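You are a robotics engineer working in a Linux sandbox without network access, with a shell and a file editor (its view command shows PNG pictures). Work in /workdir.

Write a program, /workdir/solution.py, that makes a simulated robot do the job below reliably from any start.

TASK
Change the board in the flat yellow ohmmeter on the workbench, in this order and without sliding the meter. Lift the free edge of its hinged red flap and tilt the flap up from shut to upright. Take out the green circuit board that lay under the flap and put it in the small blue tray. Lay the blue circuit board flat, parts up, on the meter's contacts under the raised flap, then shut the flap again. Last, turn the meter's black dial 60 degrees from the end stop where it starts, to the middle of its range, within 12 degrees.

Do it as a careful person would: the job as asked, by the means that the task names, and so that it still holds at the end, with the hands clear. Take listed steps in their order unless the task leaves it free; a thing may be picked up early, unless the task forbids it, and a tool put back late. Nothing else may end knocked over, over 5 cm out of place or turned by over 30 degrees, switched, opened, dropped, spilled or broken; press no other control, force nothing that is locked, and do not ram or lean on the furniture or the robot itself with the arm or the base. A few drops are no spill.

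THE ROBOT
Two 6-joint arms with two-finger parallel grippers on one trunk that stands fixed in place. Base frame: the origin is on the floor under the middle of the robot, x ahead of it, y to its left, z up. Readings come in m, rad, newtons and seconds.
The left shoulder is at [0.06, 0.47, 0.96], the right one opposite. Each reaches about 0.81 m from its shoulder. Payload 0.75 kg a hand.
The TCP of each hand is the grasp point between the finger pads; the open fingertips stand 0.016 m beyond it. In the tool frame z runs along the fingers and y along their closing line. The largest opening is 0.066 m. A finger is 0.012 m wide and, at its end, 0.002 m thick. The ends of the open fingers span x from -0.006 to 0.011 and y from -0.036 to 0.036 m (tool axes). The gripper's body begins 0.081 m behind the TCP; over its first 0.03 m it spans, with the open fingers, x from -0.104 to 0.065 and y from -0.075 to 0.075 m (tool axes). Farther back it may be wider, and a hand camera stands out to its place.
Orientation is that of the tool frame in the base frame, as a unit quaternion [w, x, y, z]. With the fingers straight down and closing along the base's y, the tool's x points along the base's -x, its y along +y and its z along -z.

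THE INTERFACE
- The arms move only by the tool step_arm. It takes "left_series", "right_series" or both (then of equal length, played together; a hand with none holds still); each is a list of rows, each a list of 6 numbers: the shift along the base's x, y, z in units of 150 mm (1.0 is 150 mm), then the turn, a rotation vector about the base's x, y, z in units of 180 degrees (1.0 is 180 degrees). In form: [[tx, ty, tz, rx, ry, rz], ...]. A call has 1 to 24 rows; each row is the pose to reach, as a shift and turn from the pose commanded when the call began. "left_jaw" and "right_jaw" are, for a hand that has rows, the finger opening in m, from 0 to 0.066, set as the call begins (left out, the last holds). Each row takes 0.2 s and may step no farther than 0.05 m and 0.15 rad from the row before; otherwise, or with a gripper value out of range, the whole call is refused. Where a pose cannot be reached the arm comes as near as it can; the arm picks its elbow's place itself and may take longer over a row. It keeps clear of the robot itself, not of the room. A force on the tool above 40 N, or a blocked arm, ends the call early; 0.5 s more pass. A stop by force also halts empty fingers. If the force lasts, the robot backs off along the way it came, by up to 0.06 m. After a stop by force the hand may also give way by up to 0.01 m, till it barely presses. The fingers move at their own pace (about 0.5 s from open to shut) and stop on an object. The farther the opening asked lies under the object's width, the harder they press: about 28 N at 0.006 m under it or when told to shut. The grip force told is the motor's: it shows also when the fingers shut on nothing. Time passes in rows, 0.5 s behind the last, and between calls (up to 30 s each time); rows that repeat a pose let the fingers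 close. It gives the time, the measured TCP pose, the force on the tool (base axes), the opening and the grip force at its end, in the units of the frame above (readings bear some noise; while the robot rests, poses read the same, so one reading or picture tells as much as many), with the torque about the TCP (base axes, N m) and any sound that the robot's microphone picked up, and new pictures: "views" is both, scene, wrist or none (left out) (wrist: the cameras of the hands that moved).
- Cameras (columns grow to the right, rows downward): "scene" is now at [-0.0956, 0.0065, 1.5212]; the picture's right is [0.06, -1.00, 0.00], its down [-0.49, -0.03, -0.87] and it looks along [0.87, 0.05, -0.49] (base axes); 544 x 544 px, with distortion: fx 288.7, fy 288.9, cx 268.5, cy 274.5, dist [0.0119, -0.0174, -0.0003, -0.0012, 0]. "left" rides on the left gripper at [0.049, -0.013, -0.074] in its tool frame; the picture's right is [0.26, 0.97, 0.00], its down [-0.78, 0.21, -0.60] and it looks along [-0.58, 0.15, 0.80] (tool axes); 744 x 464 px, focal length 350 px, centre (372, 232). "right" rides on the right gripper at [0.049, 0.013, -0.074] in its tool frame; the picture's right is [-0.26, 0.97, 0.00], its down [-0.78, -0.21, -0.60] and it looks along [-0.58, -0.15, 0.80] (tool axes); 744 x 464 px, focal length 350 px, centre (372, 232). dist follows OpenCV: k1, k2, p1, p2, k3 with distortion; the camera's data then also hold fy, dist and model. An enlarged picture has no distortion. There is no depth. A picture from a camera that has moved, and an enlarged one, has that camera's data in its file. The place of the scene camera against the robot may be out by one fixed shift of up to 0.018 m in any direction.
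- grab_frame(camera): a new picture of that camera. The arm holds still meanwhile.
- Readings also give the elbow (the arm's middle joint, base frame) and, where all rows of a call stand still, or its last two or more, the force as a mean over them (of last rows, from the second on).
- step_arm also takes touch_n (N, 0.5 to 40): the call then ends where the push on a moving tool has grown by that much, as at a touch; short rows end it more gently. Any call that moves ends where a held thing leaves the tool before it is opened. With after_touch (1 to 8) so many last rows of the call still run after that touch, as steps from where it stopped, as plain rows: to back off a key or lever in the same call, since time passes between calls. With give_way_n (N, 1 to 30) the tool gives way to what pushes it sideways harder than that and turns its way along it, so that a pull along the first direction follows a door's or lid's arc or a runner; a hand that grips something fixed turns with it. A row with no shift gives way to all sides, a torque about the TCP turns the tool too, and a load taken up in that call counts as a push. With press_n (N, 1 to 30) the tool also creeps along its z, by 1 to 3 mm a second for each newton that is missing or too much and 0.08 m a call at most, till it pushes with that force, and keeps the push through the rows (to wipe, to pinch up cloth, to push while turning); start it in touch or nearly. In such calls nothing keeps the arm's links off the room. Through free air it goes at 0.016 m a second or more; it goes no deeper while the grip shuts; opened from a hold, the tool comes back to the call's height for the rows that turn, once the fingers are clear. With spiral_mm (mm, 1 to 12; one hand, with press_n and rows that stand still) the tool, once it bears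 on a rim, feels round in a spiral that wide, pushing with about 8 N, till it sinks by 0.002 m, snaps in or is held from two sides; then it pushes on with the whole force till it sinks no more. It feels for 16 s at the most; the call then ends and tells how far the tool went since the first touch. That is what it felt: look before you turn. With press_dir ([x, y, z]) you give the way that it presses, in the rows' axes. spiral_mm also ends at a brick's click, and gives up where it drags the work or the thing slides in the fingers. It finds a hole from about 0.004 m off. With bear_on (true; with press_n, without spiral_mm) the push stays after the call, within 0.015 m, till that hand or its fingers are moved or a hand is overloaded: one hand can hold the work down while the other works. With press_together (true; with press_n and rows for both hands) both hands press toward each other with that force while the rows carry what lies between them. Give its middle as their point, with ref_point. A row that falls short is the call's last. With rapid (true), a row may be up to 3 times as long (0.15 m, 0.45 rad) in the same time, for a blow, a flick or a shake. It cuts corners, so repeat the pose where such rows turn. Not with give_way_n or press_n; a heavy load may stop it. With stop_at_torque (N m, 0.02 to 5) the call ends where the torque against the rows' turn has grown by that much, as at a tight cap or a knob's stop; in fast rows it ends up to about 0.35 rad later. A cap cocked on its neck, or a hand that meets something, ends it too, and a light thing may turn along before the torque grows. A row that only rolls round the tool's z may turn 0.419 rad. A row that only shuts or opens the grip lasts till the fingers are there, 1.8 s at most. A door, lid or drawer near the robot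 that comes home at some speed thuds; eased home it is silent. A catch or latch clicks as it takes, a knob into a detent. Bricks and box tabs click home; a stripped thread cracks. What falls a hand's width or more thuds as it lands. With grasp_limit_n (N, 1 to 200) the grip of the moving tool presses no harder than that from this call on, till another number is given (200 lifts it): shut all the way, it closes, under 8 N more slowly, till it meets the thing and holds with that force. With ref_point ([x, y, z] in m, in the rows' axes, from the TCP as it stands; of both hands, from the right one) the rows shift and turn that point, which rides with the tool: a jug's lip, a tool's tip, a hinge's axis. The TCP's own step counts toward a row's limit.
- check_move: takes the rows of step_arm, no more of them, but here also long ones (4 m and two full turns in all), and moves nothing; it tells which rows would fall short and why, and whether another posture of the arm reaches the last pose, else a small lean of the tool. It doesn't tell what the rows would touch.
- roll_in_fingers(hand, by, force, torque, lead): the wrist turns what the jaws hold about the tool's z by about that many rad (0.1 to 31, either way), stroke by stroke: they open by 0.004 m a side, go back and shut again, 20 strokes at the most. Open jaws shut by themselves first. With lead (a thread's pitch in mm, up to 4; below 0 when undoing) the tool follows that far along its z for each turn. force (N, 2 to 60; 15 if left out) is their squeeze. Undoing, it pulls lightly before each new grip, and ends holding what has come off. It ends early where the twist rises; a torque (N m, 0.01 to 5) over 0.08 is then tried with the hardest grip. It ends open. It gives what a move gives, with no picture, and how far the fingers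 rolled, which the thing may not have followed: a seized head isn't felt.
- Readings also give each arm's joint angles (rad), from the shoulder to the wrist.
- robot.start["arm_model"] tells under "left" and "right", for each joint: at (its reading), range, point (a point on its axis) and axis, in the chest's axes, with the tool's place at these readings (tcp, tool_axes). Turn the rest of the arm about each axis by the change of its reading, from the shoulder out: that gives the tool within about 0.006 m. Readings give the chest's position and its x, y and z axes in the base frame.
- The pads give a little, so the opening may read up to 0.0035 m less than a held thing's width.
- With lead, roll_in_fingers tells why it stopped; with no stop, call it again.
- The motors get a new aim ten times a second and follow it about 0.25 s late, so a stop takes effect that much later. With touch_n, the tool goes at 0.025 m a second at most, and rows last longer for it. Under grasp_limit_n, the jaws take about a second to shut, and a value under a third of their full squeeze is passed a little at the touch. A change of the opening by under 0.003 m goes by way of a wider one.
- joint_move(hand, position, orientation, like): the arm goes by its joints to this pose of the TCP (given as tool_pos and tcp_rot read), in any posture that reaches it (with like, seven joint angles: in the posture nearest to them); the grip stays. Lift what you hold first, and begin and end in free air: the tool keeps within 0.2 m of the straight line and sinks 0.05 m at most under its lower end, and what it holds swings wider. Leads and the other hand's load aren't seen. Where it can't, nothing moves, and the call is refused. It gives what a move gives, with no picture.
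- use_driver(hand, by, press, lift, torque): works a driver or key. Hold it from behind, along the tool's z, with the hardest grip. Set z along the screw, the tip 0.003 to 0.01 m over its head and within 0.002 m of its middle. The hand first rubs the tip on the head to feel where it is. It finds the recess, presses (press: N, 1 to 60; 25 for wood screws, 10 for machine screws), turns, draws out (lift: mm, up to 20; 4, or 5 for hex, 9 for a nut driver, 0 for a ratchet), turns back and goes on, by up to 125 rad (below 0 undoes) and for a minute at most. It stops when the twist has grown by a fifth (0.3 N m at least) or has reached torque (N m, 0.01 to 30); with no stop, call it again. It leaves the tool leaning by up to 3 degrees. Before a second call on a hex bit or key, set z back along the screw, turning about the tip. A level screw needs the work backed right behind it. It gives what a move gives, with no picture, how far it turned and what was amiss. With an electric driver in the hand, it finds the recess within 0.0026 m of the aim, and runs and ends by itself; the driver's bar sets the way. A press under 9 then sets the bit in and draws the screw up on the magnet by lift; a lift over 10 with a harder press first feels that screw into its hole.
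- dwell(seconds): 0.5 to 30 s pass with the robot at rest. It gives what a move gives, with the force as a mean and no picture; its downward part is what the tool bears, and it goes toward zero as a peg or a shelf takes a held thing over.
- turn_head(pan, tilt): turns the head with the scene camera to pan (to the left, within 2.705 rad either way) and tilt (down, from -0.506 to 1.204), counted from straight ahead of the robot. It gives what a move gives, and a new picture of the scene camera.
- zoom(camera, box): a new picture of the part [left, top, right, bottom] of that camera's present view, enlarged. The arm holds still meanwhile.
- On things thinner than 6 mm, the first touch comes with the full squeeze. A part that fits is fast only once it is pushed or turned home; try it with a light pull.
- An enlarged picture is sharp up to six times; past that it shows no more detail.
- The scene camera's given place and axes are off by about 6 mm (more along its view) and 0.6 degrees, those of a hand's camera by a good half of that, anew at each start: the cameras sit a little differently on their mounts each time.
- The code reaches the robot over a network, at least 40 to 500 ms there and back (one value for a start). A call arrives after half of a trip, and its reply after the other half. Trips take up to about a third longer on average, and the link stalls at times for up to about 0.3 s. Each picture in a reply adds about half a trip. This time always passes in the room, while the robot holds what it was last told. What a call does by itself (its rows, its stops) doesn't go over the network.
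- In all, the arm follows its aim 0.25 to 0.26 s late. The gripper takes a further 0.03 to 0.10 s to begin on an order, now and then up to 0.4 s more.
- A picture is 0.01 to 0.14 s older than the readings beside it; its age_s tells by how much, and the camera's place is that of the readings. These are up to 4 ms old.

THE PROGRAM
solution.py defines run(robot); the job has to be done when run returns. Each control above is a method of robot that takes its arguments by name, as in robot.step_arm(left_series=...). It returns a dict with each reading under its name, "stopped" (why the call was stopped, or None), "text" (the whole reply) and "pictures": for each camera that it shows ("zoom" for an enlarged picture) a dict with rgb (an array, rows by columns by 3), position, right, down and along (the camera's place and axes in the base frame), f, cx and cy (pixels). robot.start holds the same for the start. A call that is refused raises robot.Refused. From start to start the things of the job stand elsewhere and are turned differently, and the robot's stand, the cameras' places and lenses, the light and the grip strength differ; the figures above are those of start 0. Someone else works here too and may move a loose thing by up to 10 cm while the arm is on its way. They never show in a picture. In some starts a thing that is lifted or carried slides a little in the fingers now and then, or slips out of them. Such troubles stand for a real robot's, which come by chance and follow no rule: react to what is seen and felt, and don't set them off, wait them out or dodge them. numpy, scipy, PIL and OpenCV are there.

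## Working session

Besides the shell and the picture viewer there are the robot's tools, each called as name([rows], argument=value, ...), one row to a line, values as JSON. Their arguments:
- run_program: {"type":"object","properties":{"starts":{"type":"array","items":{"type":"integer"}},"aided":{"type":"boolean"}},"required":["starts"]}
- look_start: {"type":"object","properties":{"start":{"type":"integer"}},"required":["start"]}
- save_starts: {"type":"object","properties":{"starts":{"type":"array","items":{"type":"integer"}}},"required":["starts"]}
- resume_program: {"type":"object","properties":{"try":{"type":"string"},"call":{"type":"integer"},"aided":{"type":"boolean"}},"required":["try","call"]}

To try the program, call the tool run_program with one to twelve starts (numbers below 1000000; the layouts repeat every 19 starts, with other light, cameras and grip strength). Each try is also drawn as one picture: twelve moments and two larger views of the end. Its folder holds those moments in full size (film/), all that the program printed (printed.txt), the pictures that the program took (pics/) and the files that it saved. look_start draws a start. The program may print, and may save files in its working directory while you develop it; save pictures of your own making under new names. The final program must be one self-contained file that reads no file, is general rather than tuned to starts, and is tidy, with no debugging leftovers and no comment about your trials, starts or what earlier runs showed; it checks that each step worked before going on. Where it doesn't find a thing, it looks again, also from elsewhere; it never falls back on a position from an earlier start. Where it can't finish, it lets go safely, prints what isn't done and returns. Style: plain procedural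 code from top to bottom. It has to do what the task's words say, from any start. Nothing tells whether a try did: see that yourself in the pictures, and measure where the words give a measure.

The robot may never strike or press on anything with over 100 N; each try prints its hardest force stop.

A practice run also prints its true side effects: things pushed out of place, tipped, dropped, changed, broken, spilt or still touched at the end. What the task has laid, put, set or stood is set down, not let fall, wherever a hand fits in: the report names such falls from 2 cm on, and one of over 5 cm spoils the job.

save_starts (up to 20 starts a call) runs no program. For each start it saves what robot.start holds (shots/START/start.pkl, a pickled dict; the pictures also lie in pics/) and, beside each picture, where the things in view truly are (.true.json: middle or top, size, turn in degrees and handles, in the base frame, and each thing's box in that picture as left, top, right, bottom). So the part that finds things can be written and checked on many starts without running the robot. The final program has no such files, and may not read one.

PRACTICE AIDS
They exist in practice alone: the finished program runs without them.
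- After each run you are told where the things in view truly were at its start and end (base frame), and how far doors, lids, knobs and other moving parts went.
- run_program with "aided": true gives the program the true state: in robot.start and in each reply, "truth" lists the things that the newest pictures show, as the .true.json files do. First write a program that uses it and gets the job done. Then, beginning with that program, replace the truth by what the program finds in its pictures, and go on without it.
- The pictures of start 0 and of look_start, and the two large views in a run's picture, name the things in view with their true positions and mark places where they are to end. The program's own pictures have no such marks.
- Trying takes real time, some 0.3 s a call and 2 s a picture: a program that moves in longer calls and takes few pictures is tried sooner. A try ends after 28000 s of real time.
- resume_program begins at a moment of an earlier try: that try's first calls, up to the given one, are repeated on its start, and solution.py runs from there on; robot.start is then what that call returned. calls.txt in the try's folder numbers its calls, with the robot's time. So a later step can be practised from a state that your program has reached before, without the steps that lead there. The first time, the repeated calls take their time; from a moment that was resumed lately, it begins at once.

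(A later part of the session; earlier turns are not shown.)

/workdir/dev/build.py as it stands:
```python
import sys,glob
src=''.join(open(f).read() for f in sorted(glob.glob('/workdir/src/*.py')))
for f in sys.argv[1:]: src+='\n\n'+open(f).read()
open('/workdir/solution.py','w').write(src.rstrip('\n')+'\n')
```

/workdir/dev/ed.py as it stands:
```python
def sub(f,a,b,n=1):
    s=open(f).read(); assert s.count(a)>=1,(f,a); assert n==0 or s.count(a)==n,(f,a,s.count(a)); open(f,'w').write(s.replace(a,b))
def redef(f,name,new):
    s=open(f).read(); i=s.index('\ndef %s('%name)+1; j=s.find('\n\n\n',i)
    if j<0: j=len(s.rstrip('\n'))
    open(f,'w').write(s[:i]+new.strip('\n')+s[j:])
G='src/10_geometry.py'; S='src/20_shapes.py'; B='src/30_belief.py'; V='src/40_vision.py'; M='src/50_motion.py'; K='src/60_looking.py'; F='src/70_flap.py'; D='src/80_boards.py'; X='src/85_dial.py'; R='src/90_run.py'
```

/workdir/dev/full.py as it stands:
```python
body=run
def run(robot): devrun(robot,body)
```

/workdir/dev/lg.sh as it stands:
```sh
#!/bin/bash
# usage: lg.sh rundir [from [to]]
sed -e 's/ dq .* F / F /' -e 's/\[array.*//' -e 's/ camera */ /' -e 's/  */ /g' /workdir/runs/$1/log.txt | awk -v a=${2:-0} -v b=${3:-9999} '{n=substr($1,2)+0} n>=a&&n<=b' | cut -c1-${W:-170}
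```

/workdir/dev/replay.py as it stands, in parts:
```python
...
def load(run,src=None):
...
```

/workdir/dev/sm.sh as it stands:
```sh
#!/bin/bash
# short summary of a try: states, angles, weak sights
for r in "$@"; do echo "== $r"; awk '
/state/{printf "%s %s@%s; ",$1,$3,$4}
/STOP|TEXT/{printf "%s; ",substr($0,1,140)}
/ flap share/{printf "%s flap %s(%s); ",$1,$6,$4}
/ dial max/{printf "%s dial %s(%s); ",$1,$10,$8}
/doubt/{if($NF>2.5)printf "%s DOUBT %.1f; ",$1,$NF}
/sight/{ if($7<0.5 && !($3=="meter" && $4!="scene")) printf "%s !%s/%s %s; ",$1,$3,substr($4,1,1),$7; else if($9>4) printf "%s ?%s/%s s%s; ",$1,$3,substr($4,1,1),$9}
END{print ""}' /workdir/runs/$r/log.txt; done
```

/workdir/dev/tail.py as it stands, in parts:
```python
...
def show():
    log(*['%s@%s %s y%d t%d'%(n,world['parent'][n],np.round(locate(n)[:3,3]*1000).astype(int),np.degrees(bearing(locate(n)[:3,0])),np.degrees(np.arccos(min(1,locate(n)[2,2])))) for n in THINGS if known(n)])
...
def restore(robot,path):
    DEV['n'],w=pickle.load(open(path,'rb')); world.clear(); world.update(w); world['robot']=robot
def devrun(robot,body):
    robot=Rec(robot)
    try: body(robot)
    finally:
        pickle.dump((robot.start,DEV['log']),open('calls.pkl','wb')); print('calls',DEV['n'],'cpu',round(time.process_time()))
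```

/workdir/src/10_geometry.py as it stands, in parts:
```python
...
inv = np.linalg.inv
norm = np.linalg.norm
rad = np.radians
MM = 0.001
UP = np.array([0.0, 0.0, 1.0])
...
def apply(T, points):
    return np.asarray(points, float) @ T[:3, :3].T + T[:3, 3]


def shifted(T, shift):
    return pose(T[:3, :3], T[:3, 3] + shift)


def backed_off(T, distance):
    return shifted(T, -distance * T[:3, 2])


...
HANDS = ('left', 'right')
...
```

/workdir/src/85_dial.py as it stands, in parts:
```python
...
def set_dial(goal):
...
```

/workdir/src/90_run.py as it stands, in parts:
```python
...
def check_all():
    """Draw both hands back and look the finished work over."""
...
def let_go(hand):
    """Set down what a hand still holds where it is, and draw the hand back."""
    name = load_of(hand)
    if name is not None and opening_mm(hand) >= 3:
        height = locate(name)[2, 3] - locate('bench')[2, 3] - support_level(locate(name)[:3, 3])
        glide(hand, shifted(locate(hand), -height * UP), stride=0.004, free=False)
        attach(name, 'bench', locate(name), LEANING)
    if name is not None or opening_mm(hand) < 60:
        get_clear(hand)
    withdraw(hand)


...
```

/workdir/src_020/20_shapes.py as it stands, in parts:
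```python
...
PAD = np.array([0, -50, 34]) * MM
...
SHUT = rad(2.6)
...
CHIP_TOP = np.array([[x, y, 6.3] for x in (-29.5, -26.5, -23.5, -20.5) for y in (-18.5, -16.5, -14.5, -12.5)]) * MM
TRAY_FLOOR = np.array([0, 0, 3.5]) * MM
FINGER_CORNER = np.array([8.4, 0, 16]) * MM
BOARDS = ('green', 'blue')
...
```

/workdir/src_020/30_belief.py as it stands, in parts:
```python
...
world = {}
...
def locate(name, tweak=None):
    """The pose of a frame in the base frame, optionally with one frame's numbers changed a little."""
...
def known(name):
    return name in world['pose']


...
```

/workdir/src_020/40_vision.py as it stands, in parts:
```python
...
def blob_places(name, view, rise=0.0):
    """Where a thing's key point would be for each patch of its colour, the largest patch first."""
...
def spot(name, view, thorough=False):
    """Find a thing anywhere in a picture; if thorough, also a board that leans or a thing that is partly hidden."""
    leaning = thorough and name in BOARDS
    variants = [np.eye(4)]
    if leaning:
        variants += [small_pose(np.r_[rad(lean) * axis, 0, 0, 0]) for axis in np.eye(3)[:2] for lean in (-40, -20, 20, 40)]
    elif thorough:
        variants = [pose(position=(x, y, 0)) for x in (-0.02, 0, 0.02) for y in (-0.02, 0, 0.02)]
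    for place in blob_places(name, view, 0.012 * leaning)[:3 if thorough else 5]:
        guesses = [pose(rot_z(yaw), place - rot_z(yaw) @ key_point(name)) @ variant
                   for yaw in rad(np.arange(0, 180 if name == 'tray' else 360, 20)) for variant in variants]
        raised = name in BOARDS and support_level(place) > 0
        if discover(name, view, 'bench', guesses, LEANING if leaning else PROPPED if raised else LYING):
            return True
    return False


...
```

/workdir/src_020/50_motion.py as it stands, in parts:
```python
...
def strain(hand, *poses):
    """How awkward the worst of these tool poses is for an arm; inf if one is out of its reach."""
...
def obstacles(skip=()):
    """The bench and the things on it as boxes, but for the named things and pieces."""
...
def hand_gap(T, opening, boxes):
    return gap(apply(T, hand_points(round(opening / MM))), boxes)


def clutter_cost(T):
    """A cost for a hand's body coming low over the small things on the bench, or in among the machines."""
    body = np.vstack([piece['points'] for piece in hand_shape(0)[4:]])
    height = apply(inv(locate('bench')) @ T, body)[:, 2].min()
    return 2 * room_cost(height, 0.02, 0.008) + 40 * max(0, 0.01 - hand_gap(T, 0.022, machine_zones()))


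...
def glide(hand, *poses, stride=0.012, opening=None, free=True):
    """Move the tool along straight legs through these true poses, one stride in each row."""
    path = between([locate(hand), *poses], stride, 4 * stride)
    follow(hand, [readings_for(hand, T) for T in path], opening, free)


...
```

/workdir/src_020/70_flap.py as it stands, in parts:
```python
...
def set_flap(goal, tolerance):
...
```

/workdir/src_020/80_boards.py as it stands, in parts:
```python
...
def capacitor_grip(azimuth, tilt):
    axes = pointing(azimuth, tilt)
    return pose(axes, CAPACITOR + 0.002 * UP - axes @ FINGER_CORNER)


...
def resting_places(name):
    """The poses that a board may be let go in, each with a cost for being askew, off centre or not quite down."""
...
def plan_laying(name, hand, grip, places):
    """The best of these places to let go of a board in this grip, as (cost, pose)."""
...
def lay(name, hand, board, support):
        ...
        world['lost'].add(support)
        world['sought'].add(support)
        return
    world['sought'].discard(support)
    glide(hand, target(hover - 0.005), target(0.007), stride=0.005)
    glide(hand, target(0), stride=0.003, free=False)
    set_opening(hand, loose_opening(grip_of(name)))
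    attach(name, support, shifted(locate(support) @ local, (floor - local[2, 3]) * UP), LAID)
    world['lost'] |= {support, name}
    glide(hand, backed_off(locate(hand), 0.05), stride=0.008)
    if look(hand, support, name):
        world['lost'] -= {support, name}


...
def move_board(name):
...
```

```bash
cd /workdir; W=150 dev/lg.sh 021_start116 48 70; ls runs/021_start116/o0[56]*; dev/sm.sh 021_start115 021_start119
```

```text
[48] move right at [588.3 -79.8 927.6] miss [ 0.3 -0.7 1.2] F [18.9, 10.9, -3.2] open 0.0225
[48] state green left
[49] sight meter left share 0.86 surprise 0.7 [-1.7 0.1 1.8 -0.3 -0.3 0.4]
[49] sight green left share 0.74 surprise 0.4 [10.3 1.1 2.3 0.5 0.2 0.4]
[52] DROP green left [650.2 141.4 873.6]
[52] STOP left dropped clock: 124.8
[55] move left at [630.5 184.5 917. ] miss [ 2.9 2.3 -0.7] F [20.7, -8.9, -4.0] open 0.0122
[56] sight green scene share 0.65 surprise 1.2 [-10.9 -28.1 -7.2 -0.2 0. 1.1]
[56] state green bench
[58] move left at [617.1 206.7 947.1] miss [ 0.2 -1. 0.6] F [18.4, -7.4, -4.4] open 0.0242
[59] move left at [ 281.4 498.1 1117.6] miss [-1.5 -0.6 1. ] F [9.8, -0.1, 5.4] open 0.0658
[61] move right at [ 574.4 -109.9 959.6] miss [ 0.9 -0.9 0. ] F [17.6, 9.5, -2.1] open 0.0344
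[62] move right at [ 280. -508.5 1118.8] miss [-1.4 0. 2.2] F [9.2, -0.8, 5.5] open 0.066
runs/021_start116/o056_green_s.jpg
== 021_start115
[14] flap 0.5(0.85); [25] flap 94.5(0.84); [25] green@meter; [33] green@left; [37] STOP left dropped clock: 74.3; [41] green@bench; [49] green@left; [61] blue@bench; [69] blue@left; [73] STOP left dropped clock: 182.4; [81] blue@bench; [88] blue@left; [100] flap 97.0(0.85); [112] flap -2.0(0.82); [114] dial 59.6(1.00); [127] dial 0.6(1.00); [128] dial -0.1(1.00); [129] flap 0.5(0.81); 
== 021_start119
[17] flap 0.0(0.77); [28] flap 90.0(0.85); [28] green@meter; [36] green@right; [48] green@left; [52] STOP left dropped clock: 114.2; [56] green@bench; [64] green@right; [76] green@left; [86] blue@bench; [94] blue@right; [98] STOP right dropped clock: 216.3; [102] blue@bench; [109] blue@right; [120] flap 90.0(0.85); [132] flap 0.0(0.85); [134] dial 58.6(1.00); [149] dial 2.0(1.00); [150] dial 1.5(1.00); [151] flap 0.0(0.86); 
```

View /workdir/runs/021_start116/film.png

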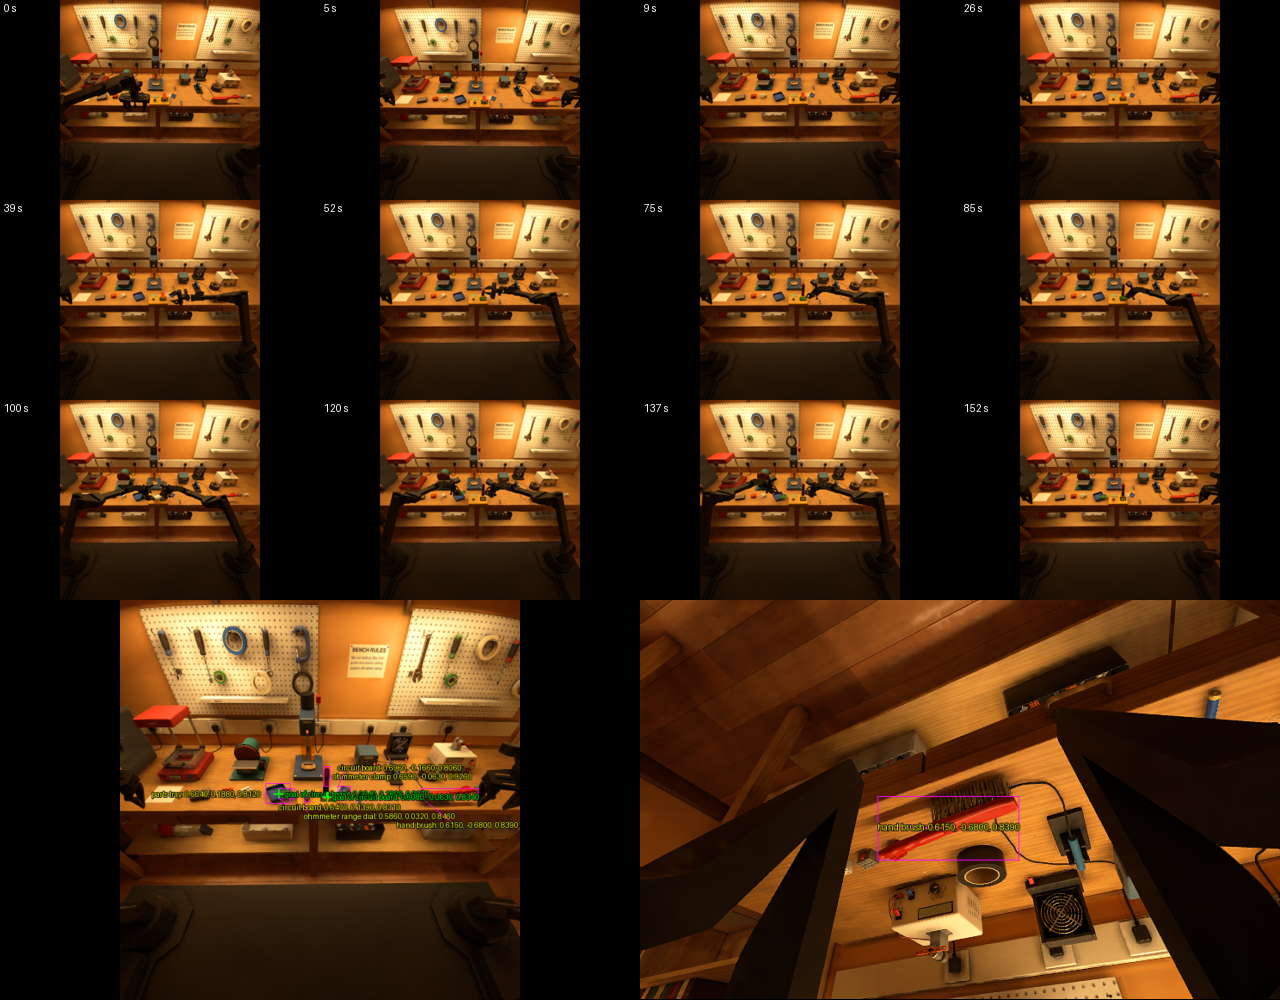

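View /workdir/runs/021_start116/o056_green_s.jpg

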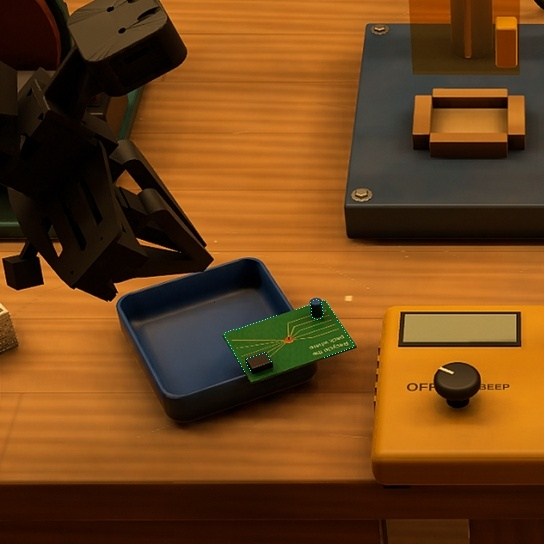

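```bash
cd /workdir; cat dev/replay.py dev/lib.py dev/p1.py; tail -3 runs/021_start116/calls.txt | cut -c1-200
```

```text
"""Replays a recorded try offline: the same program, fed the recorded replies."""
import sys,pickle,glob,os
def load(run,src=None):
    d=glob.glob('/workdir/runs/%s*'%run)[0]; g={'__name__':'x'}
    exec(compile(open(src or d+'/solution.py').read(),'solution.py','exec'),g)
    start,L=pickle.load(open(d+'/calls.pkl','rb'))
    class Done(BaseException): pass
    class R:
        Refused=type('Refused',(Exception,),{})
        def __init__(s,stop): s.start=start; s.i=0; s.stop=stop
        def __getattr__(s,k):
            def f(**a):
                if s.i>=len(L) or g['DEV']['n']>=s.stop: raise Done()
                kk,aa,o=L[s.i]; s.i+=1; assert kk==k,(s.i,kk,k); return o
            return f
    def go(stop):
        os.makedirs('/tmp/rp',exist_ok=True); os.chdir('/tmp/rp')
        try: g['body'](g['Rec'](R(stop)))
        except Done: pass
        os.chdir('/workdir')
    return g,go,L
import glob,pickle,time,sys
for f in sorted(glob.glob('/workdir/src/*.py')): exec(compile(open(f).read(),f,'exec'),globals())
np.set_printoptions(precision=1,suppress=True,linewidth=170)
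IMS=[]
def overlay(name,view,T,scale=1):
    im=cv2.resize(view['rgb'],None,fx=scale,fy=scale,interpolation=cv2.INTER_CUBIC)[...,::-1].copy()
    P=outline(view,pieces_of(name)[:4] if name in HANDS else pieces_of(name),[] if name in HANDS else bystanders(name,view),T,3)[0]
    if len(P):
      for u in (project(view,apply(T,P))+.5)*scale-.5:
        if abs(u).max()<5000: cv2.circle(im,(int(round(u[0])),int(round(u[1]))),0 if scale<2 else 1,(255,255,0),-1)
    return im
def trace(kind,name,view,T,share,surprise,step):
    print('  %-6s %-13s share %.2f surprise %.1f'%(name,view['camera'],share,surprise),step*1000)
    im=overlay(name,view,T); cv2.putText(im,'%d %s %.2f'%(len(IMS),name,share),(3,14),0,0.5,(255,255,255),1); IMS.append(im)
def sheet(idx,cols=3,scale=0.7,out='/tmp/a.png'):
    ims=[]
    for i in idx:
        c=np.zeros((464,744,3),np.uint8); im=IMS[i]
        if im.shape[0]>464: im=cv2.resize(im,(464,464),interpolation=cv2.INTER_AREA)
        c[:im.shape[0],:im.shape[1]]=im; ims.append(cv2.resize(c,None,fx=scale,fy=scale,interpolation=cv2.INTER_AREA))
    while len(ims)%cols: ims.append(ims[0]*0)
    cv2.imwrite(out,np.vstack([np.hstack(ims[j:j+cols]) for j in range(0,len(ims),cols)]))
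class Obj: pass
exec(open('/workdir/dev/lib.py').read())
sys.path.insert(0,'dev'); from layouts import truth
def setup(i):
    r=Obj(); r.start=pickle.load(open(f'shots/{i}/start.pkl','rb')); begin(r); T=truth(i)
    yaw=rad(T['green']['yaw']-90) if 'green' in T else rad(T['ohmmeter']['yaw']+90)
    if 'ohmmeter' in T: c=np.array(T['ohmmeter']['centre'][:2]); yaw=rad(T['ohmmeter']['yaw']+90)
    else: c=np.array(T['green']['centre'][:2])+[0,0.05]; yaw=0
    attach('meter','bench',pose(rot_z(yaw),[*c,0.8]),LYING); attach('green','meter',locate('meter')@pose(rot_z(-np.pi/2),PAD),LYING)
    attach('tray','bench',pose(rot_z(rad(T['parts tray']['yaw'])),[*T['parts tray']['centre'][:2],0.8]),LYING)
    attach('blue','bench',pose(rot_z(rad(T['blue']['yaw']+180)),[*T['blue']['centre'][:2],0.8]),LYING)
if __name__=='__main__':
  for i in range(19):
    setup(i); t=time.time(); h,f=plan_fork(); world['flap']=UPRIGHT
    b=obstacles(skip=('flap','tab'))
    hand,grip=cheapest(picks('green',locate('green')))
    print(i,h,np.degrees(f[:2]),f[2],'%.1f'%(hand_gap(fork_pose(rad(-6),*f),FORK_OPENING,b)*1000),[joints_for(h,fork_pose(a,*f)).round(1).tolist() for a in(0,UPRIGHT)],hand,round(np.degrees(bearing(grip[:3,2]))-90),round(np.degrees(np.arccos(-grip[2,2]))),'%.1fs'%(time.time()-t))
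60 145.2 s step_arm
61 147.4 s step_arm
62 152.1 s step_arm
```

```bash
cd /workdir; cat dev/p5.py dev/p6.py; cat > dev/d116.py <<'E'
import sys; sys.path.insert(0,'/workdir/dev')
from replay import *
g,go,L=load('021_start116'); go(56)
import pickle
pickle.dump({k:v for k,v in g['world'].items() if k!='robot'},open('/workdir/cases/w116.pkl','wb'))
globals().update({k:v for k,v in g.items() if k not in('__name__',)})
B=locate('green'); print(B.round(3))
boxes=obstacles(skip=('green','bench','pad'))
for hand in HANDS:
  for az in range(0,360,10):
    for tilt in (45,53,61,69,77):
        grip=capacitor_grip(rad(az),rad(tilt)); T=B@grip
        c=strain(hand,T,backed_off(T,.05),shifted(T,.03*UP))
        if c<np.inf: print(hand,az,tilt,'%.1f gap %.1f clutter %.1f'%(c,hand_gap(T,.022,boxes)*1000,clutter_cost(T)),plan_laying('green',hand,grip,resting_places('green'))[0])
E
python3 dev/d116.py 2>&1 | tail -40
```

```text
# whole-route check incl. carries and travels, kinematic only
NOMAIN=1; exec(open('/workdir/dev/p2.py').read())
def put(hand,T,op):
    q=joints_for(hand,T); world['reply']=dict(world['reply']); world['reply'][hand+'_joint angles']=np.insert(q*JOINT_SIGN[hand],2,0); world['reply'][hand+'_opening']=op
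def follow(hand,path,opening=None,free=True):
    q=path[-1]; put(hand,tool_pose(hand,q),world['reply'][hand+'_opening'] if opening is None else opening)
def pc(hand,goal,o):
    t=time.time(); st=plan_carry(hand,locate(hand),goal)
    if st is None: o.append('CARRY NONE'); 
    else:
        P=np.vstack([hand_points(opening_mm(hand)),apply(world['pose'][load_of(hand)],BOARD_POINTS)]); b=obstacles(skip=(load_of(hand),))
        o.append('c%d h%.0f g%.0f %.0fs'%(len(st),max(T[2,3] for T in st)*1000-800,1000*min(gap(apply(T,P),b) for T in between(st,0.008,0.1)),time.time()-t))
    put(hand,goal,world['reply'][hand+'_opening'])
def full(name,o):
  for leg in range(3):
    t=time.time(); c,p=plan_route(name,locate(name))
    if p is None: o.append(name+' NONE %.0fs'%(time.time()-t)); return False
    h,g=p; T=locate(name)@g; o.append('| %s %s c%.1f r%.0f %.0fs'%(h[0],desc(T),c,1000*norm(wrist_offset(h,T)),time.time()-t))
    withdraw(other_hand(h)); travel(h,backed_off(T,0.05)); put(h,T,0.0064); take(h,name,g); put(h,shifted(T,0.012*UP),0.0064)
    sup=GOAL[name]; b=plan_laying(name,h,g,resting_places(name))[1]
    if b is None:
        m=plan_meeting(name,h,g,edge_grips(name,other_hand(h)))[1]
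        if m is None: b=plan_laying(name,h,g,parking_places(name))[1]; sup='meter'; o.append('park')
        else:
            b,g2=m; pc(h,b@g,o); k=other_hand(h); travel(k,backed_off(b@g2,0.06)); put(k,b@g2,0.049); take(k,name,g2); put(h,backed_off(b@g,0.06),0.022); h,g=k,g2
            o.append('meet'); b=plan_laying(name,h,g,resting_places(name))[1]
    make_room(other_hand(h),b[:3,3])
    pc(h,shifted(b@g,(0.842-b[2,3] if sup=='tray' else 0.02)*UP),o)
    o.append('lay %s z%.0f r%.0f'%(desc(b@g),b[2,3]*1000-800,1000*norm(wrist_offset(h,b@g))))
    attach(name,sup,pose(b[:3,:3],[*b[:2,3],0.8035 if sup=='tray' else 0.834]),LAID); put(h,backed_off(b@g,0.05),loose_opening(g))
    if in_place(name): return True
def job(o):
    for h in HANDS: put(h,rest_pose(h),0.066)
    world['flap']=UPRIGHT
    try:
        for name in BOARDS: full(name,o)
    except RuntimeError as e: o.append('ERR %s'%e)
if 'NOMAIN2' not in globals():
  for i in (map(int,sys.argv[1:]) if sys.argv[1:] else range(19)):
    setup(i); o=[str(i)]; job(o); print(*o,flush=True)
NOMAIN2=1; exec(open('/workdir/dev/p5.py').read())
def rect_gap(a,b):
    P=apply(locate(a),surface_points(SHAPES[a][0],0.01)); T=locate(b); s=SHAPES[b][0]['points']
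    lo,hi=s.min(0),s.max(0); lo[2]=-1;hi[2]=1
    return gap(P,[(inv(T),lo,hi)])
for seed in map(int,sys.argv[1:]):
    rng=np.random.default_rng(seed); i=seed%19; setup(i); o=['%d(%d)'%(seed,i)]
    for name in('tray','blue'):
        T0=locate(name)
        while 1:
            a=rng.uniform(0,2*np.pi); d=rng.uniform(0.04,0.1); T=shifted(T0,d*np.array([np.cos(a),np.sin(a),0]))@pose(rot_z(rng.uniform(-.5,.5)))
            attach(name,'bench',T,LYING); uv=(inv(locate('meter'))@T)[:2,3]
            if -0.03<uv[0]<(0.085 if name=='tray' else 0.12) and rect_gap(name,'meter')>0.008 and (i==1 or T[0,3]<(0.69 if name=='tray' else 0.73)): break
        o.append('%s%s'%(name[0],np.round(uv*1000).astype(int)))
    job(o); print(*o,flush=True)
Traceback (most recent call last):
  File "/workdir/dev/d116.py", line 3, in <module>
    g,go,L=load('021_start116'); go(56)
                                 ~~^^^^
  File "/workdir/dev/replay.py", line 18, in go
    try: g['body'](g['Rec'](R(stop)))
         ~~~~~~~~~^^^^^^^^^^^^^^^^^^^
  File "solution.py", line 1695, in run
    step()
    ~~~~^^
  File "solution.py", line 1687, in <lambda>
    ('put the green board in the tray', lambda: move_board('green')),
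                                                ~~~~~~~~~~^^^^^^^^^
  File "solution.py", line 1583, in move_board
    attempt(advance, name)
    ~~~~~~~^^^^^^^^^^^^^^^
  File "solution.py", line 1037, in attempt
    return action(*arguments)
  File "solution.py", line 1569, in advance
    lay(name, hand, board, GOAL[name])
    ~~~^^^^^^^^^^^^^^^^^^^^^^^^^^^^^^^
  File "solution.py", line 1532, in lay
    if not sits_firm(hand, name):
           ~~~~~~~~~^^^^^^^^^^^^
  File "solution.py", line 1471, in sits_firm
    return holds(hand, name) and norm(pose_step(inv(before) @ world['pose'][name])[:3]) < rad(6)
           ~~~~~^^^^^^^^^^^^
  File "solution.py", line 1450, in holds
    view = hand_view(hand)
  File "solution.py", line 1060, in hand_view
    picture = world['reply']['pictures'][hand]
              ~~~~~~~~~~~~~~~~~~~~~~~~~~^^^^^^
KeyError: 'left'
```

```bash
cd /workdir; sed -i "s/g\['body'\](g\['Rec'\](R(stop)))/g['body'](g.get('Drop',g['Rec'])(R(stop)))/" dev/replay.py; python3 dev/d116.py 2>&1 | tail -40; nproc
```

```text
drop after rows {'green': 29, 'blue': 41}
DROP 52 green left [650. 141. 874.]
STOP 52 dropped
Stopped: the green board is out of reach. Not done: put the green board in the tray, lay the blue board on the contacts, shut the flap, turn the dial, confirm the result.
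[[ 0.4  0.9 -0.   0.7]
 [-0.9  0.4  0.   0.1]
 [ 0.  -0.   1.   0.8]
 [ 0.   0.   0.   1. ]]
left 0 61 0.2 gap -1.9 clutter inf inf
left 0 69 0.0 gap -1.8 clutter inf inf
left 10 45 1.2 gap -1.9 clutter 0.0 0.0
left 10 53 0.0 gap -2.0 clutter 2.9 1.4133329914387065
left 10 61 0.0 gap -2.0 clutter inf inf
left 10 69 0.0 gap -1.9 clutter inf inf
left 10 77 0.0 gap -2.0 clutter inf inf
left 20 45 0.2 gap -1.7 clutter 0.0 0.0035142235444130796
left 20 53 0.3 gap -1.9 clutter 2.8 1.4674790552405046
left 20 61 0.4 gap -1.8 clutter inf inf
left 20 69 0.0 gap -1.8 clutter inf inf
left 20 77 0.0 gap -2.0 clutter inf inf
left 30 45 0.2 gap -1.7 clutter 0.0 0.12952717694202298
left 30 53 2.3 gap -1.9 clutter 2.6 1.6754840045257353
left 30 61 2.6 gap -1.9 clutter inf inf
left 30 69 0.6 gap -2.0 clutter inf inf
left 40 45 0.2 gap -1.8 clutter 0.0 0.24306726537972634
left 50 45 0.1 gap -1.3 clutter 0.0 0.360220574949286
left 50 53 0.6 gap -2.0 clutter 2.1 1.639760815110439
left 50 61 0.7 gap -2.0 clutter inf inf
left 50 69 0.1 gap -4.0 clutter inf inf
left 50 77 0.0 gap -4.2 clutter inf inf
left 60 45 1.0 gap -2.0 clutter 0.0 0.07031648283787836
left 60 53 0.0 gap -1.9 clutter 1.8 1.4202579205593786
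left 60 61 0.0 gap -2.0 clutter inf inf
left 60 69 0.0 gap -8.7 clutter inf inf
left 60 77 0.0 gap -11.5 clutter inf inf
left 70 53 0.9 gap -2.0 clutter 1.5 1.4375236798327846
left 70 61 0.1 gap -4.7 clutter inf inf
left 70 69 0.0 gap -10.2 clutter inf inf
2
```

```bash
cd /workdir; python3 - <<'E'
exec(open('dev/ed.py').read())
redef(V,'support_level','''
def beyond_edge(name, place):
    """How far a place lies outside the edge of the meter or the tray, seen from above; below zero inside it."""
    if not known(name):
        return np.inf
    outside = np.abs(apply(inv(locate(name)), place)[:2]) - HALF_SIZE[name]
    return norm(np.maximum(outside, 0)) + min(outside.max(), 0)


def support_level(place):
    """How high over the bench a board would lie flat at this place."""
    if beyond_edge('meter', place) < 0:
        return PAD[2] - 0.001
    return TRAY_FLOOR[2] if beyond_edge('tray', place) < 0 else 0.0


def by_an_edge(place):
    """Whether a board with its middle at this place would have to rest on an edge."""
    return 0 < beyond_edge('meter', place) < 0.015 or abs(beyond_edge('tray', place)) < 0.015
''')
sub(V,"""    for place in blob_places(name, view, 0.012 * leaning)[:3 if thorough else 5]:
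""","""    for place in blob_places(name, view, 0.015 * leaning)[:3 if thorough else 5]:
        if name in BOARDS and not leaning and by_an_edge(place):
            continue
""")
sub(S,"""TRAY_FLOOR = np""","""HALF_SIZE = {'meter': np.array([70, 95]) * MM, 'tray': np.array([52, 47]) * MM}
TRAY_FLOOR = np""")
E
cat > dev/e4.py <<'E'
def body(robot):
    restore(robot,'/workdir/cases/r116.pkl')
    move_board('green'); show(); move_board('blue'); set_flap(0.0,SHUT); set_dial(0); check_all(); print('finished')
def run(robot): devrun(robot,body)
E
python3 - <<'E'
import sys; sys.path.insert(0,'/workdir/dev')
from replay import *
g,go,L=load('021_start116'); go(55)
w=g['world']; print(w['lost'],g['DEV']['n'])
pickle.dump((55,{k:v for k,v in w.items() if k!='robot'}),open('/workdir/cases/r116.pkl','wb'))
E
python3 dev/build.py dev/tail.py dev/e4.py
```

```text
drop after rows {'green': 29, 'blue': 41}
DROP 52 green left [650. 141. 874.]
STOP 52 dropped
{'green'} 55
```

resume_program(try="021_start116", call=55)

```text
start 116: the program ran to its end; ended at 378 s after 76 calls; force stops 0; side effects: none; picture: runs/022_start116/film.png
truly, at the start (base frame, m): ohmmeter clamp middle [0.6, -0.063, 0.871], turned to -0.0 degrees (shut 0.0, open 100.0); circuit board middle [0.608, -0.063, 0.84], turned 90.0 degrees; parts tray middle [0.664, 0.188, 0.812], turned -152.0 degrees; circuit board middle [0.696, -0.166, 0.806], turned -24.0 degrees; ohmmeter range dial middle [0.586, 0.032, 0.846], turned to -0.0 degrees (shut 0.0, open 120.0); hand brush middle [0.615, -0.68, 0.839], turned 93.0 degrees
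truly, at the end (base frame, m): ohmmeter clamp middle [0.6, -0.063, 0.871], turned to -0.0 degrees (shut 0.0, open 100.0); circuit board middle [0.658, 0.189, 0.81], turned 119.0 degrees; parts tray middle [0.664, 0.188, 0.812], turned -152.0 degrees; circuit board middle [0.601, -0.063, 0.84], turned -88.0 degrees; ohmmeter contacts top [0.608, -0.063, 0.834], turned -90.0 degrees; ohmmeter range dial middle [0.587, 0.032, 0.846], turned to 60.0 degrees (shut 0.0, open 120.0); hand brush middle [0.615, -0.68, 0.839], turned 93.0 degrees
truly, parts that move: ohmmeter clamp turns from 0 (shut) to 100 (open) degrees: -0 at the start, -0 to 91.5 on the way, -0 at the end; ohmmeter range dial turns from 0 (shut) to 120 (open) degrees: -0 at the start, -0 to 60 on the way, 60 at the end; pillar drill chuck guard turns from 0 (shut) to 120 (open) degrees: 0 at the start, 0 to 0 on the way, 0 at the end; pillar drill chuck turns from 0 (shut) to 360 (open) degrees: 0 at the start, 0 to 0 on the way, 0 at the end; pillar drill quill slides from 0 (shut) to 60 (open) mm: -0 at the start, -0 to -0 on the way, -0 at the end; pillar drill feed lever turns from 0 (shut) to 90 (open) degrees: -0 at the start, -0 to -0 on the way, -0 at the end; disc sander switch turns from 0 (shut) to 50 (open) degrees: -0 at the start, -0 to -0 on the way, -0 at the end; workshop bench third drawer slides from 0 (shut) to 330 (open) mm: 0 at the start, 0 to 0 on the way, 0 at the end
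finished
calls 131 cpu 153
```

```bash
cd /workdir; W=135 dev/lg.sh 022_start116 88 131 | grep -v "move.*open 0.066" | head -70
```

```text
[88] sight meter right share 0.56 surprise 1.2 [ 3.6 2.1 -0.9 0.9 -1.3 1.3]
[88] sight blue right share 0.58 surprise 0.8 [ 3.8 -17. -12.7 -1.5 -0.6 0. ]
[90] move right at [588.3 -39. 873.3] miss [-1.6 -0.4 -1.5] F [-18.0, -19.1, 1.8] open 0.0067
[91] sight meter right share 0.86 surprise 1.0 [ 4.7 -7.1 1.4 -0.8 0.3 0.4]
[91] sight blue right share 0.63 surprise 2.2 [ 58. 33. -25.6 -0.6 -1.5 -1.9]
[92] sight meter right share 0.84 surprise 0.9 [ 0.8 -1.3 0.2 0.1 -0.1 0.3]
[92] doubt right ('meter',) 0.5350339877130126
[93] move right at [585.1 -39.7 860. ] miss [-2.4 -0.4 -2.1] F [1.7, 1.5, 4.9] open 0.0067
[94] move right at [586.5 -37.8 855.7] miss [-1. 1.4 0.7] F [1.7, 2.4, 5.9] open 0.0067
[96] move right at [551.7 -43.7 888.2] miss [-0.1 -0.1 -0.4] F [15.9, 16.3, -5.0] open 0.0223
[97] sight meter right share 0.63 surprise 0.5 [-0.5 0.6 -0.2 0.4 -0.3 0.2]
[97] sight blue right share 0.88 surprise 2.2 [18.1 1.6 25.6 0.3 5.4 -0.5]
[97] doubt right ('meter', 'blue') 0.6862046981699033
[98] sight meter scene share 0.76 surprise 0.6 [-1.7 1.5 -0.7 0.1 -0.1 -0.1]
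[98] flap share 0.00 angle 104.0
[100] sight meter scene share 0.76 surprise 0.6 [-0.4 1.2 -0.2 0.3 0.1 -0.3]
[100] flap share 0.85 angle 93.0
[102] sight right right share 0.78 surprise 0.4 [ 1. 0.5 1.1 0. 0. -0. ]
[102] sight meter right share 0.78 surprise 0.6 [ 8.2 -3.7 0.8 0.7 2.4 2.2]
[102] doubt right ('meter',) 1.3742200876614254
[103] move right at [ 642.3 -111.7 951.7] miss [-0.3 -1.8 -1.9] F [-18.7, -7.0, 2.7] open 0.0401
[104] sight meter right share 0.75 surprise 0.8 [-0.8 -2.1 0.7 0.5 -0.5 -0.1]
[104] doubt right ('meter',) 1.099025571220276
[105] move right at [648.7 -96.5 946.7] miss [ 0.1 0.7 -1.8] F [-19.7, -8.8, 2.1] open 0.0401
[106] move right at [658.2 -75.4 940.1] miss [-0.3 0.4 0.2] F [-21.4, -9.3, 2.7] open 0.0401
[108] move right at [585.8 -74.7 868.3] miss [-0.5 1.3 4.1] F [-12.8, -7.6, 7.5] open 0.0243
[109] move right at [586.1 -77.4 866.5] miss [ 0.2 -1.3 -4.9] F [15.1, 6.9, -10.3] open 0.0284
[110] move right at [ 561.9 -128.2 888.4] miss [-0.3 -0.9 -3.5] F [15.2, 6.4, -8.2] open 0.0284
[111] sight meter scene share 0.82 surprise 0.5 [-0.7 0.9 -0.7 0.2 0.2 -0.2]
[111] flap share 0.75 angle 0.5
[112] move right at [ 279. -508.5 1118.4] miss [-2.3 -0. 1.9] F [9.7, -0.1, 5.0] open 0.0659
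[113] sight meter scene share 0.84 surprise 0.6 [-1.4 0.8 -0.8 0.1 0. -0.2]
[113] dial max 203 med 62 conc 1.00 angle 60.1
[114] move left at [549.7 36.4 888. ] miss [-0.2 -1.1 -1.8] F [-12.6, 15.3, 1.9] open 0.0659
[115] sight left left share 0.78 surprise 0.5 [-1.1 0.5 -0.1 0. -0. -0.1]
[115] sight meter left share 0.77 surprise 0.8 [ 7.4 7.7 -7.4 -2. 0.6 -1.2]
[115] doubt left ('meter',) 0.8198210408195762
[116] move left at [569.6 32.1 870. ] miss [-1.2 -1.6 0.8] F [-15.7, 17.9, 2.0] open 0.0438
[117] sight meter left share 0.54 surprise 0.7 [-0.4 0.1 -0.9 0.1 0.2 -0.6]
[117] doubt left ('meter',) 0.6606512076313888
[118] move left at [584.7 32.4 853.4] miss [ 0. 1.1 -1.7] F [-16.3, 18.3, 2.4] open 0.0438
[119] move left at [571. 36.3 864.1] miss [ 0.2 2.6 -5. ] F [17.6, -18.7, -6.3] open 0.0438
[120] move left at [583.5 30.3 854.7] miss [-1.2 -0.9 -0.3] F [-16.7, 19.4, 3.1] open 0.0438
[122] move left at [588.2 33.2 856.3] miss [ 1.9 -0. 1.3] F [-22.0, 12.0, 2.1] open 0.0269
[124] move left at [576.3 66.9 891.4] miss [ 0.7 0.6 -0.2] F [19.5, -12.1, -5.8] open 0.0442
[126] sight meter scene share 0.85 surprise 0.9 [-1.1 0.7 -6.3 0.7 -0.3 -0.1]
[126] dial max 215 med 62 conc 1.00 angle 0.3
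[127] sight meter scene share 0.84 surprise 0.5 [-1.1 0.6 -0.6 0.2 0. -0.1]
[127] dial max 205 med 62 conc 1.00 angle 0.6
[128] sight meter scene share 0.79 surprise 0.2 [-0.3 0.5 0.5 0.1 -0. -0.1]
[128] flap share 0.78 angle 0.0
[129] sight tray scene share 0.85 surprise 1.5 [-0.6 -3.2 3.4 -4.2 0.8 0.1]
[130] sight green scene share 0.80 surprise 0.9 [ 1.7 2.5 11.7 -1. 2. -0.2]
[131] sight blue scene share 0.83 surprise 0.9 [ 4.6 1.5 8.7 -0.2 0.9 0. ]
```

```bash
cd /workdir; for r in runs/01[6-9]_* runs/02*; do awk -v r=$(basename $r) '
/ move /{pm3=pm2; pm2=pm1; pm1=$0}
/ sight blue /{last=$0; l1=pm1; l2=pm2}
/doubt .*meter., .blue/{a=last; sub(/.*surprise [0-9.]* /,"",a); m=l2; sub(/.* miss /,"",m); sub(/ dq.* F/," F",m); gsub(/  */," ",a); gsub(/  */," ",m); print r,$1,$3,"after release",a,"| last down",m}' $r/log.txt; done | cut -c1-190
```

```text
016_start64 [103] right after release [-6.4 -1.8 10.9 -2.2 -0. -0.8] | last down [-0.5 1. 1.4] F [5.0, 1.6, 4.7] open 0.0063
016_start65 [80] right after release [-11.6 -4.5 6.5 -0.7 0.5 -0.3] | last down [0.2 1.9 2.4] F [1.7, 1.6, 4.4] open 0.0065
016_start66 [75] right after release [-11.5 -3.8 16.8 0.4 0.3 0.6] | last down [-0.1 0.3 1.3] F [2.5, 2.0, 5.9] open 0.0063
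016_start67 [83] right after release [-9.3 2.6 -4.5 1.7 -1.9 -0.4] | last down [-0.9 -0.3 -0.1] F [4.6, 3.4, 5.1] open 0.0063
017_start69 [80] right after release [ 1.3 -1.6 6. -1.1 2.9 -0.2] | last down [0.9 0.9 1.4] F [-21.8, -13.6, 3.9] open 0.0065
017_start70 [76] right after release [-5.7 -2.9 -1.9 1.2 0.2 -0.6] | last down [-0. -0.9 0.7] F [-9.6, -4.8, 5.5] open 0.0064
017_start71 [75] right after release [ -2.9 -10.2 -33.4 1.4 -0.8 -0.5] | last down [-1.1 -1.3 0.6] F [-17.1, -8.5, 4.9] open 0.0065
017_start74 [83] right after release [-2.3 -0.9 13.8 1.4 -0.6 -0.1] | last down [ 0.2 -0.6 0.6] F [-8.1, -4.7, 3.7] open 0.0063
018_start88 [87] right after release [-7.9 -6.3 21. 0.3 -0.4 0.2] | last down [-0.6 -0.5 -1.6] F [1.3, 1.7, 5.6] open 0.0065
019_start64 [77] right after release [-9.8 -0.2 1.4 -0.1 -0.2 -0.6] | last down [0.6 0.2 1. ] F [-22.9, -15.7, -0.3] open 0.0065
019_start89 [77] right after release [-13.5 1.5 12. -1.8 -0.4 -0.6] | last down [-1.1 1.6 0.1] F [2.6, 2.2, 5.5] open 0.0066
019_start90 [76] right after release [-7.5 -5.8 -8.4 0.3 0.4 -1.1] | last down [ 0.4 -0.7 1.4] F [3.5, 1.1, 5.5] open 0.0066
019_start93 [80] right after release [ -2.3 -8.1 -54.8 0.2 2.8 -0.7] | last down [1.3 0.3 1.3] F [12.1, 4.8, 7.8] open 0.0065
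020_start113 [76] right after release [-14.7 1.7 -11.3 -1.9 -3.7 -0.7] | last down [-0.8 1.9 0.2] F [4.4, 3.1, 7.1] open 0.0065
020_start88 [73] right after release [-7. -4.4 2.9 1.4 0.6 -0.8] | last down [-0.1 -0.9 -0.3] F [4.5, 2.4, 6.1] open 0.0064
020_start92 [75] right after release [-4.6 7. -6.8 -0.8 1.3 -0.3] | last down [-1.1 0.6 -0.1] F [-4.6, -2.8, 3.7] open 0.006
020_start95 [79] right after release [-9.6 0.9 18. -0.4 0.4 -0.1] | last down [ 0.6 -0. -0.2] F [-10.2, -9.2, 5.4] open 0.0064
020_start96 [72] left after release [-2.5 0.2 5.3 1. 1.4 -0.3] | last down [-1. 0. -0.2] F [-3.1, -1.0, 5.3] open 0.007
021_start114 [108] right after release [-9.2 -6. 23.3 -0.2 -3.3 -0.9] | last down [-1. 1.2 -0.1] F [3.0, 4.0, 5.9] open 0.0065
021_start115 [99] left after release [ 0.4 -4.9 3.1 -0.2 -0.1 -0.1] | last down [-0.2 -0.2 -0.4] F [3.1, -0.9, 6.5] open 0.0066
021_start117 [94] right after release [ 2.4 5.3 -27.9 4. 2. -1.2] | last down [1.4 0.4 4.8] F [-0.2, -1.6, 7.0] open 0.0063
021_start118 [106] right after release [ 4.5 -4.8 -2.3 1.5 1.2 -0.3] | last down [-0.6 -0.6 -0.2] F [-4.5, -2.8, 6.2] open 0.0066
021_start119 [119] right after release [ -6.2 -9.2 -23.4 -2.2 0.4 -0.4] | last down [-0.2 1.6 1. ] F [2.3, 1.8, 7.5] open 0.0063
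022_start116 [97] right after release [18.1 1.6 25.6 0.3 5.4 -0.5] | last down [-1. 1.4 0.7] F [1.7, 2.4, 5.9] open 0.0067
```

```bash
cd /workdir; python3 - <<'E'
exec(open('dev/ed.py').read())
sub(D,"""    world['lost'] |= {support, name}
    glide(hand, backed_off(locate(hand), 0.05), stride=0.008)
""","""    world['lost'] |= {support, name}
    raised = shifted(locate(hand), 0.006 * UP)
    glide(hand, raised, backed_off(raised, 0.045), stride=0.006)
""")
E
python3 dev/build.py dev/tail.py dev/full.py; cp -r src src_023
```

```text
(no output)
```

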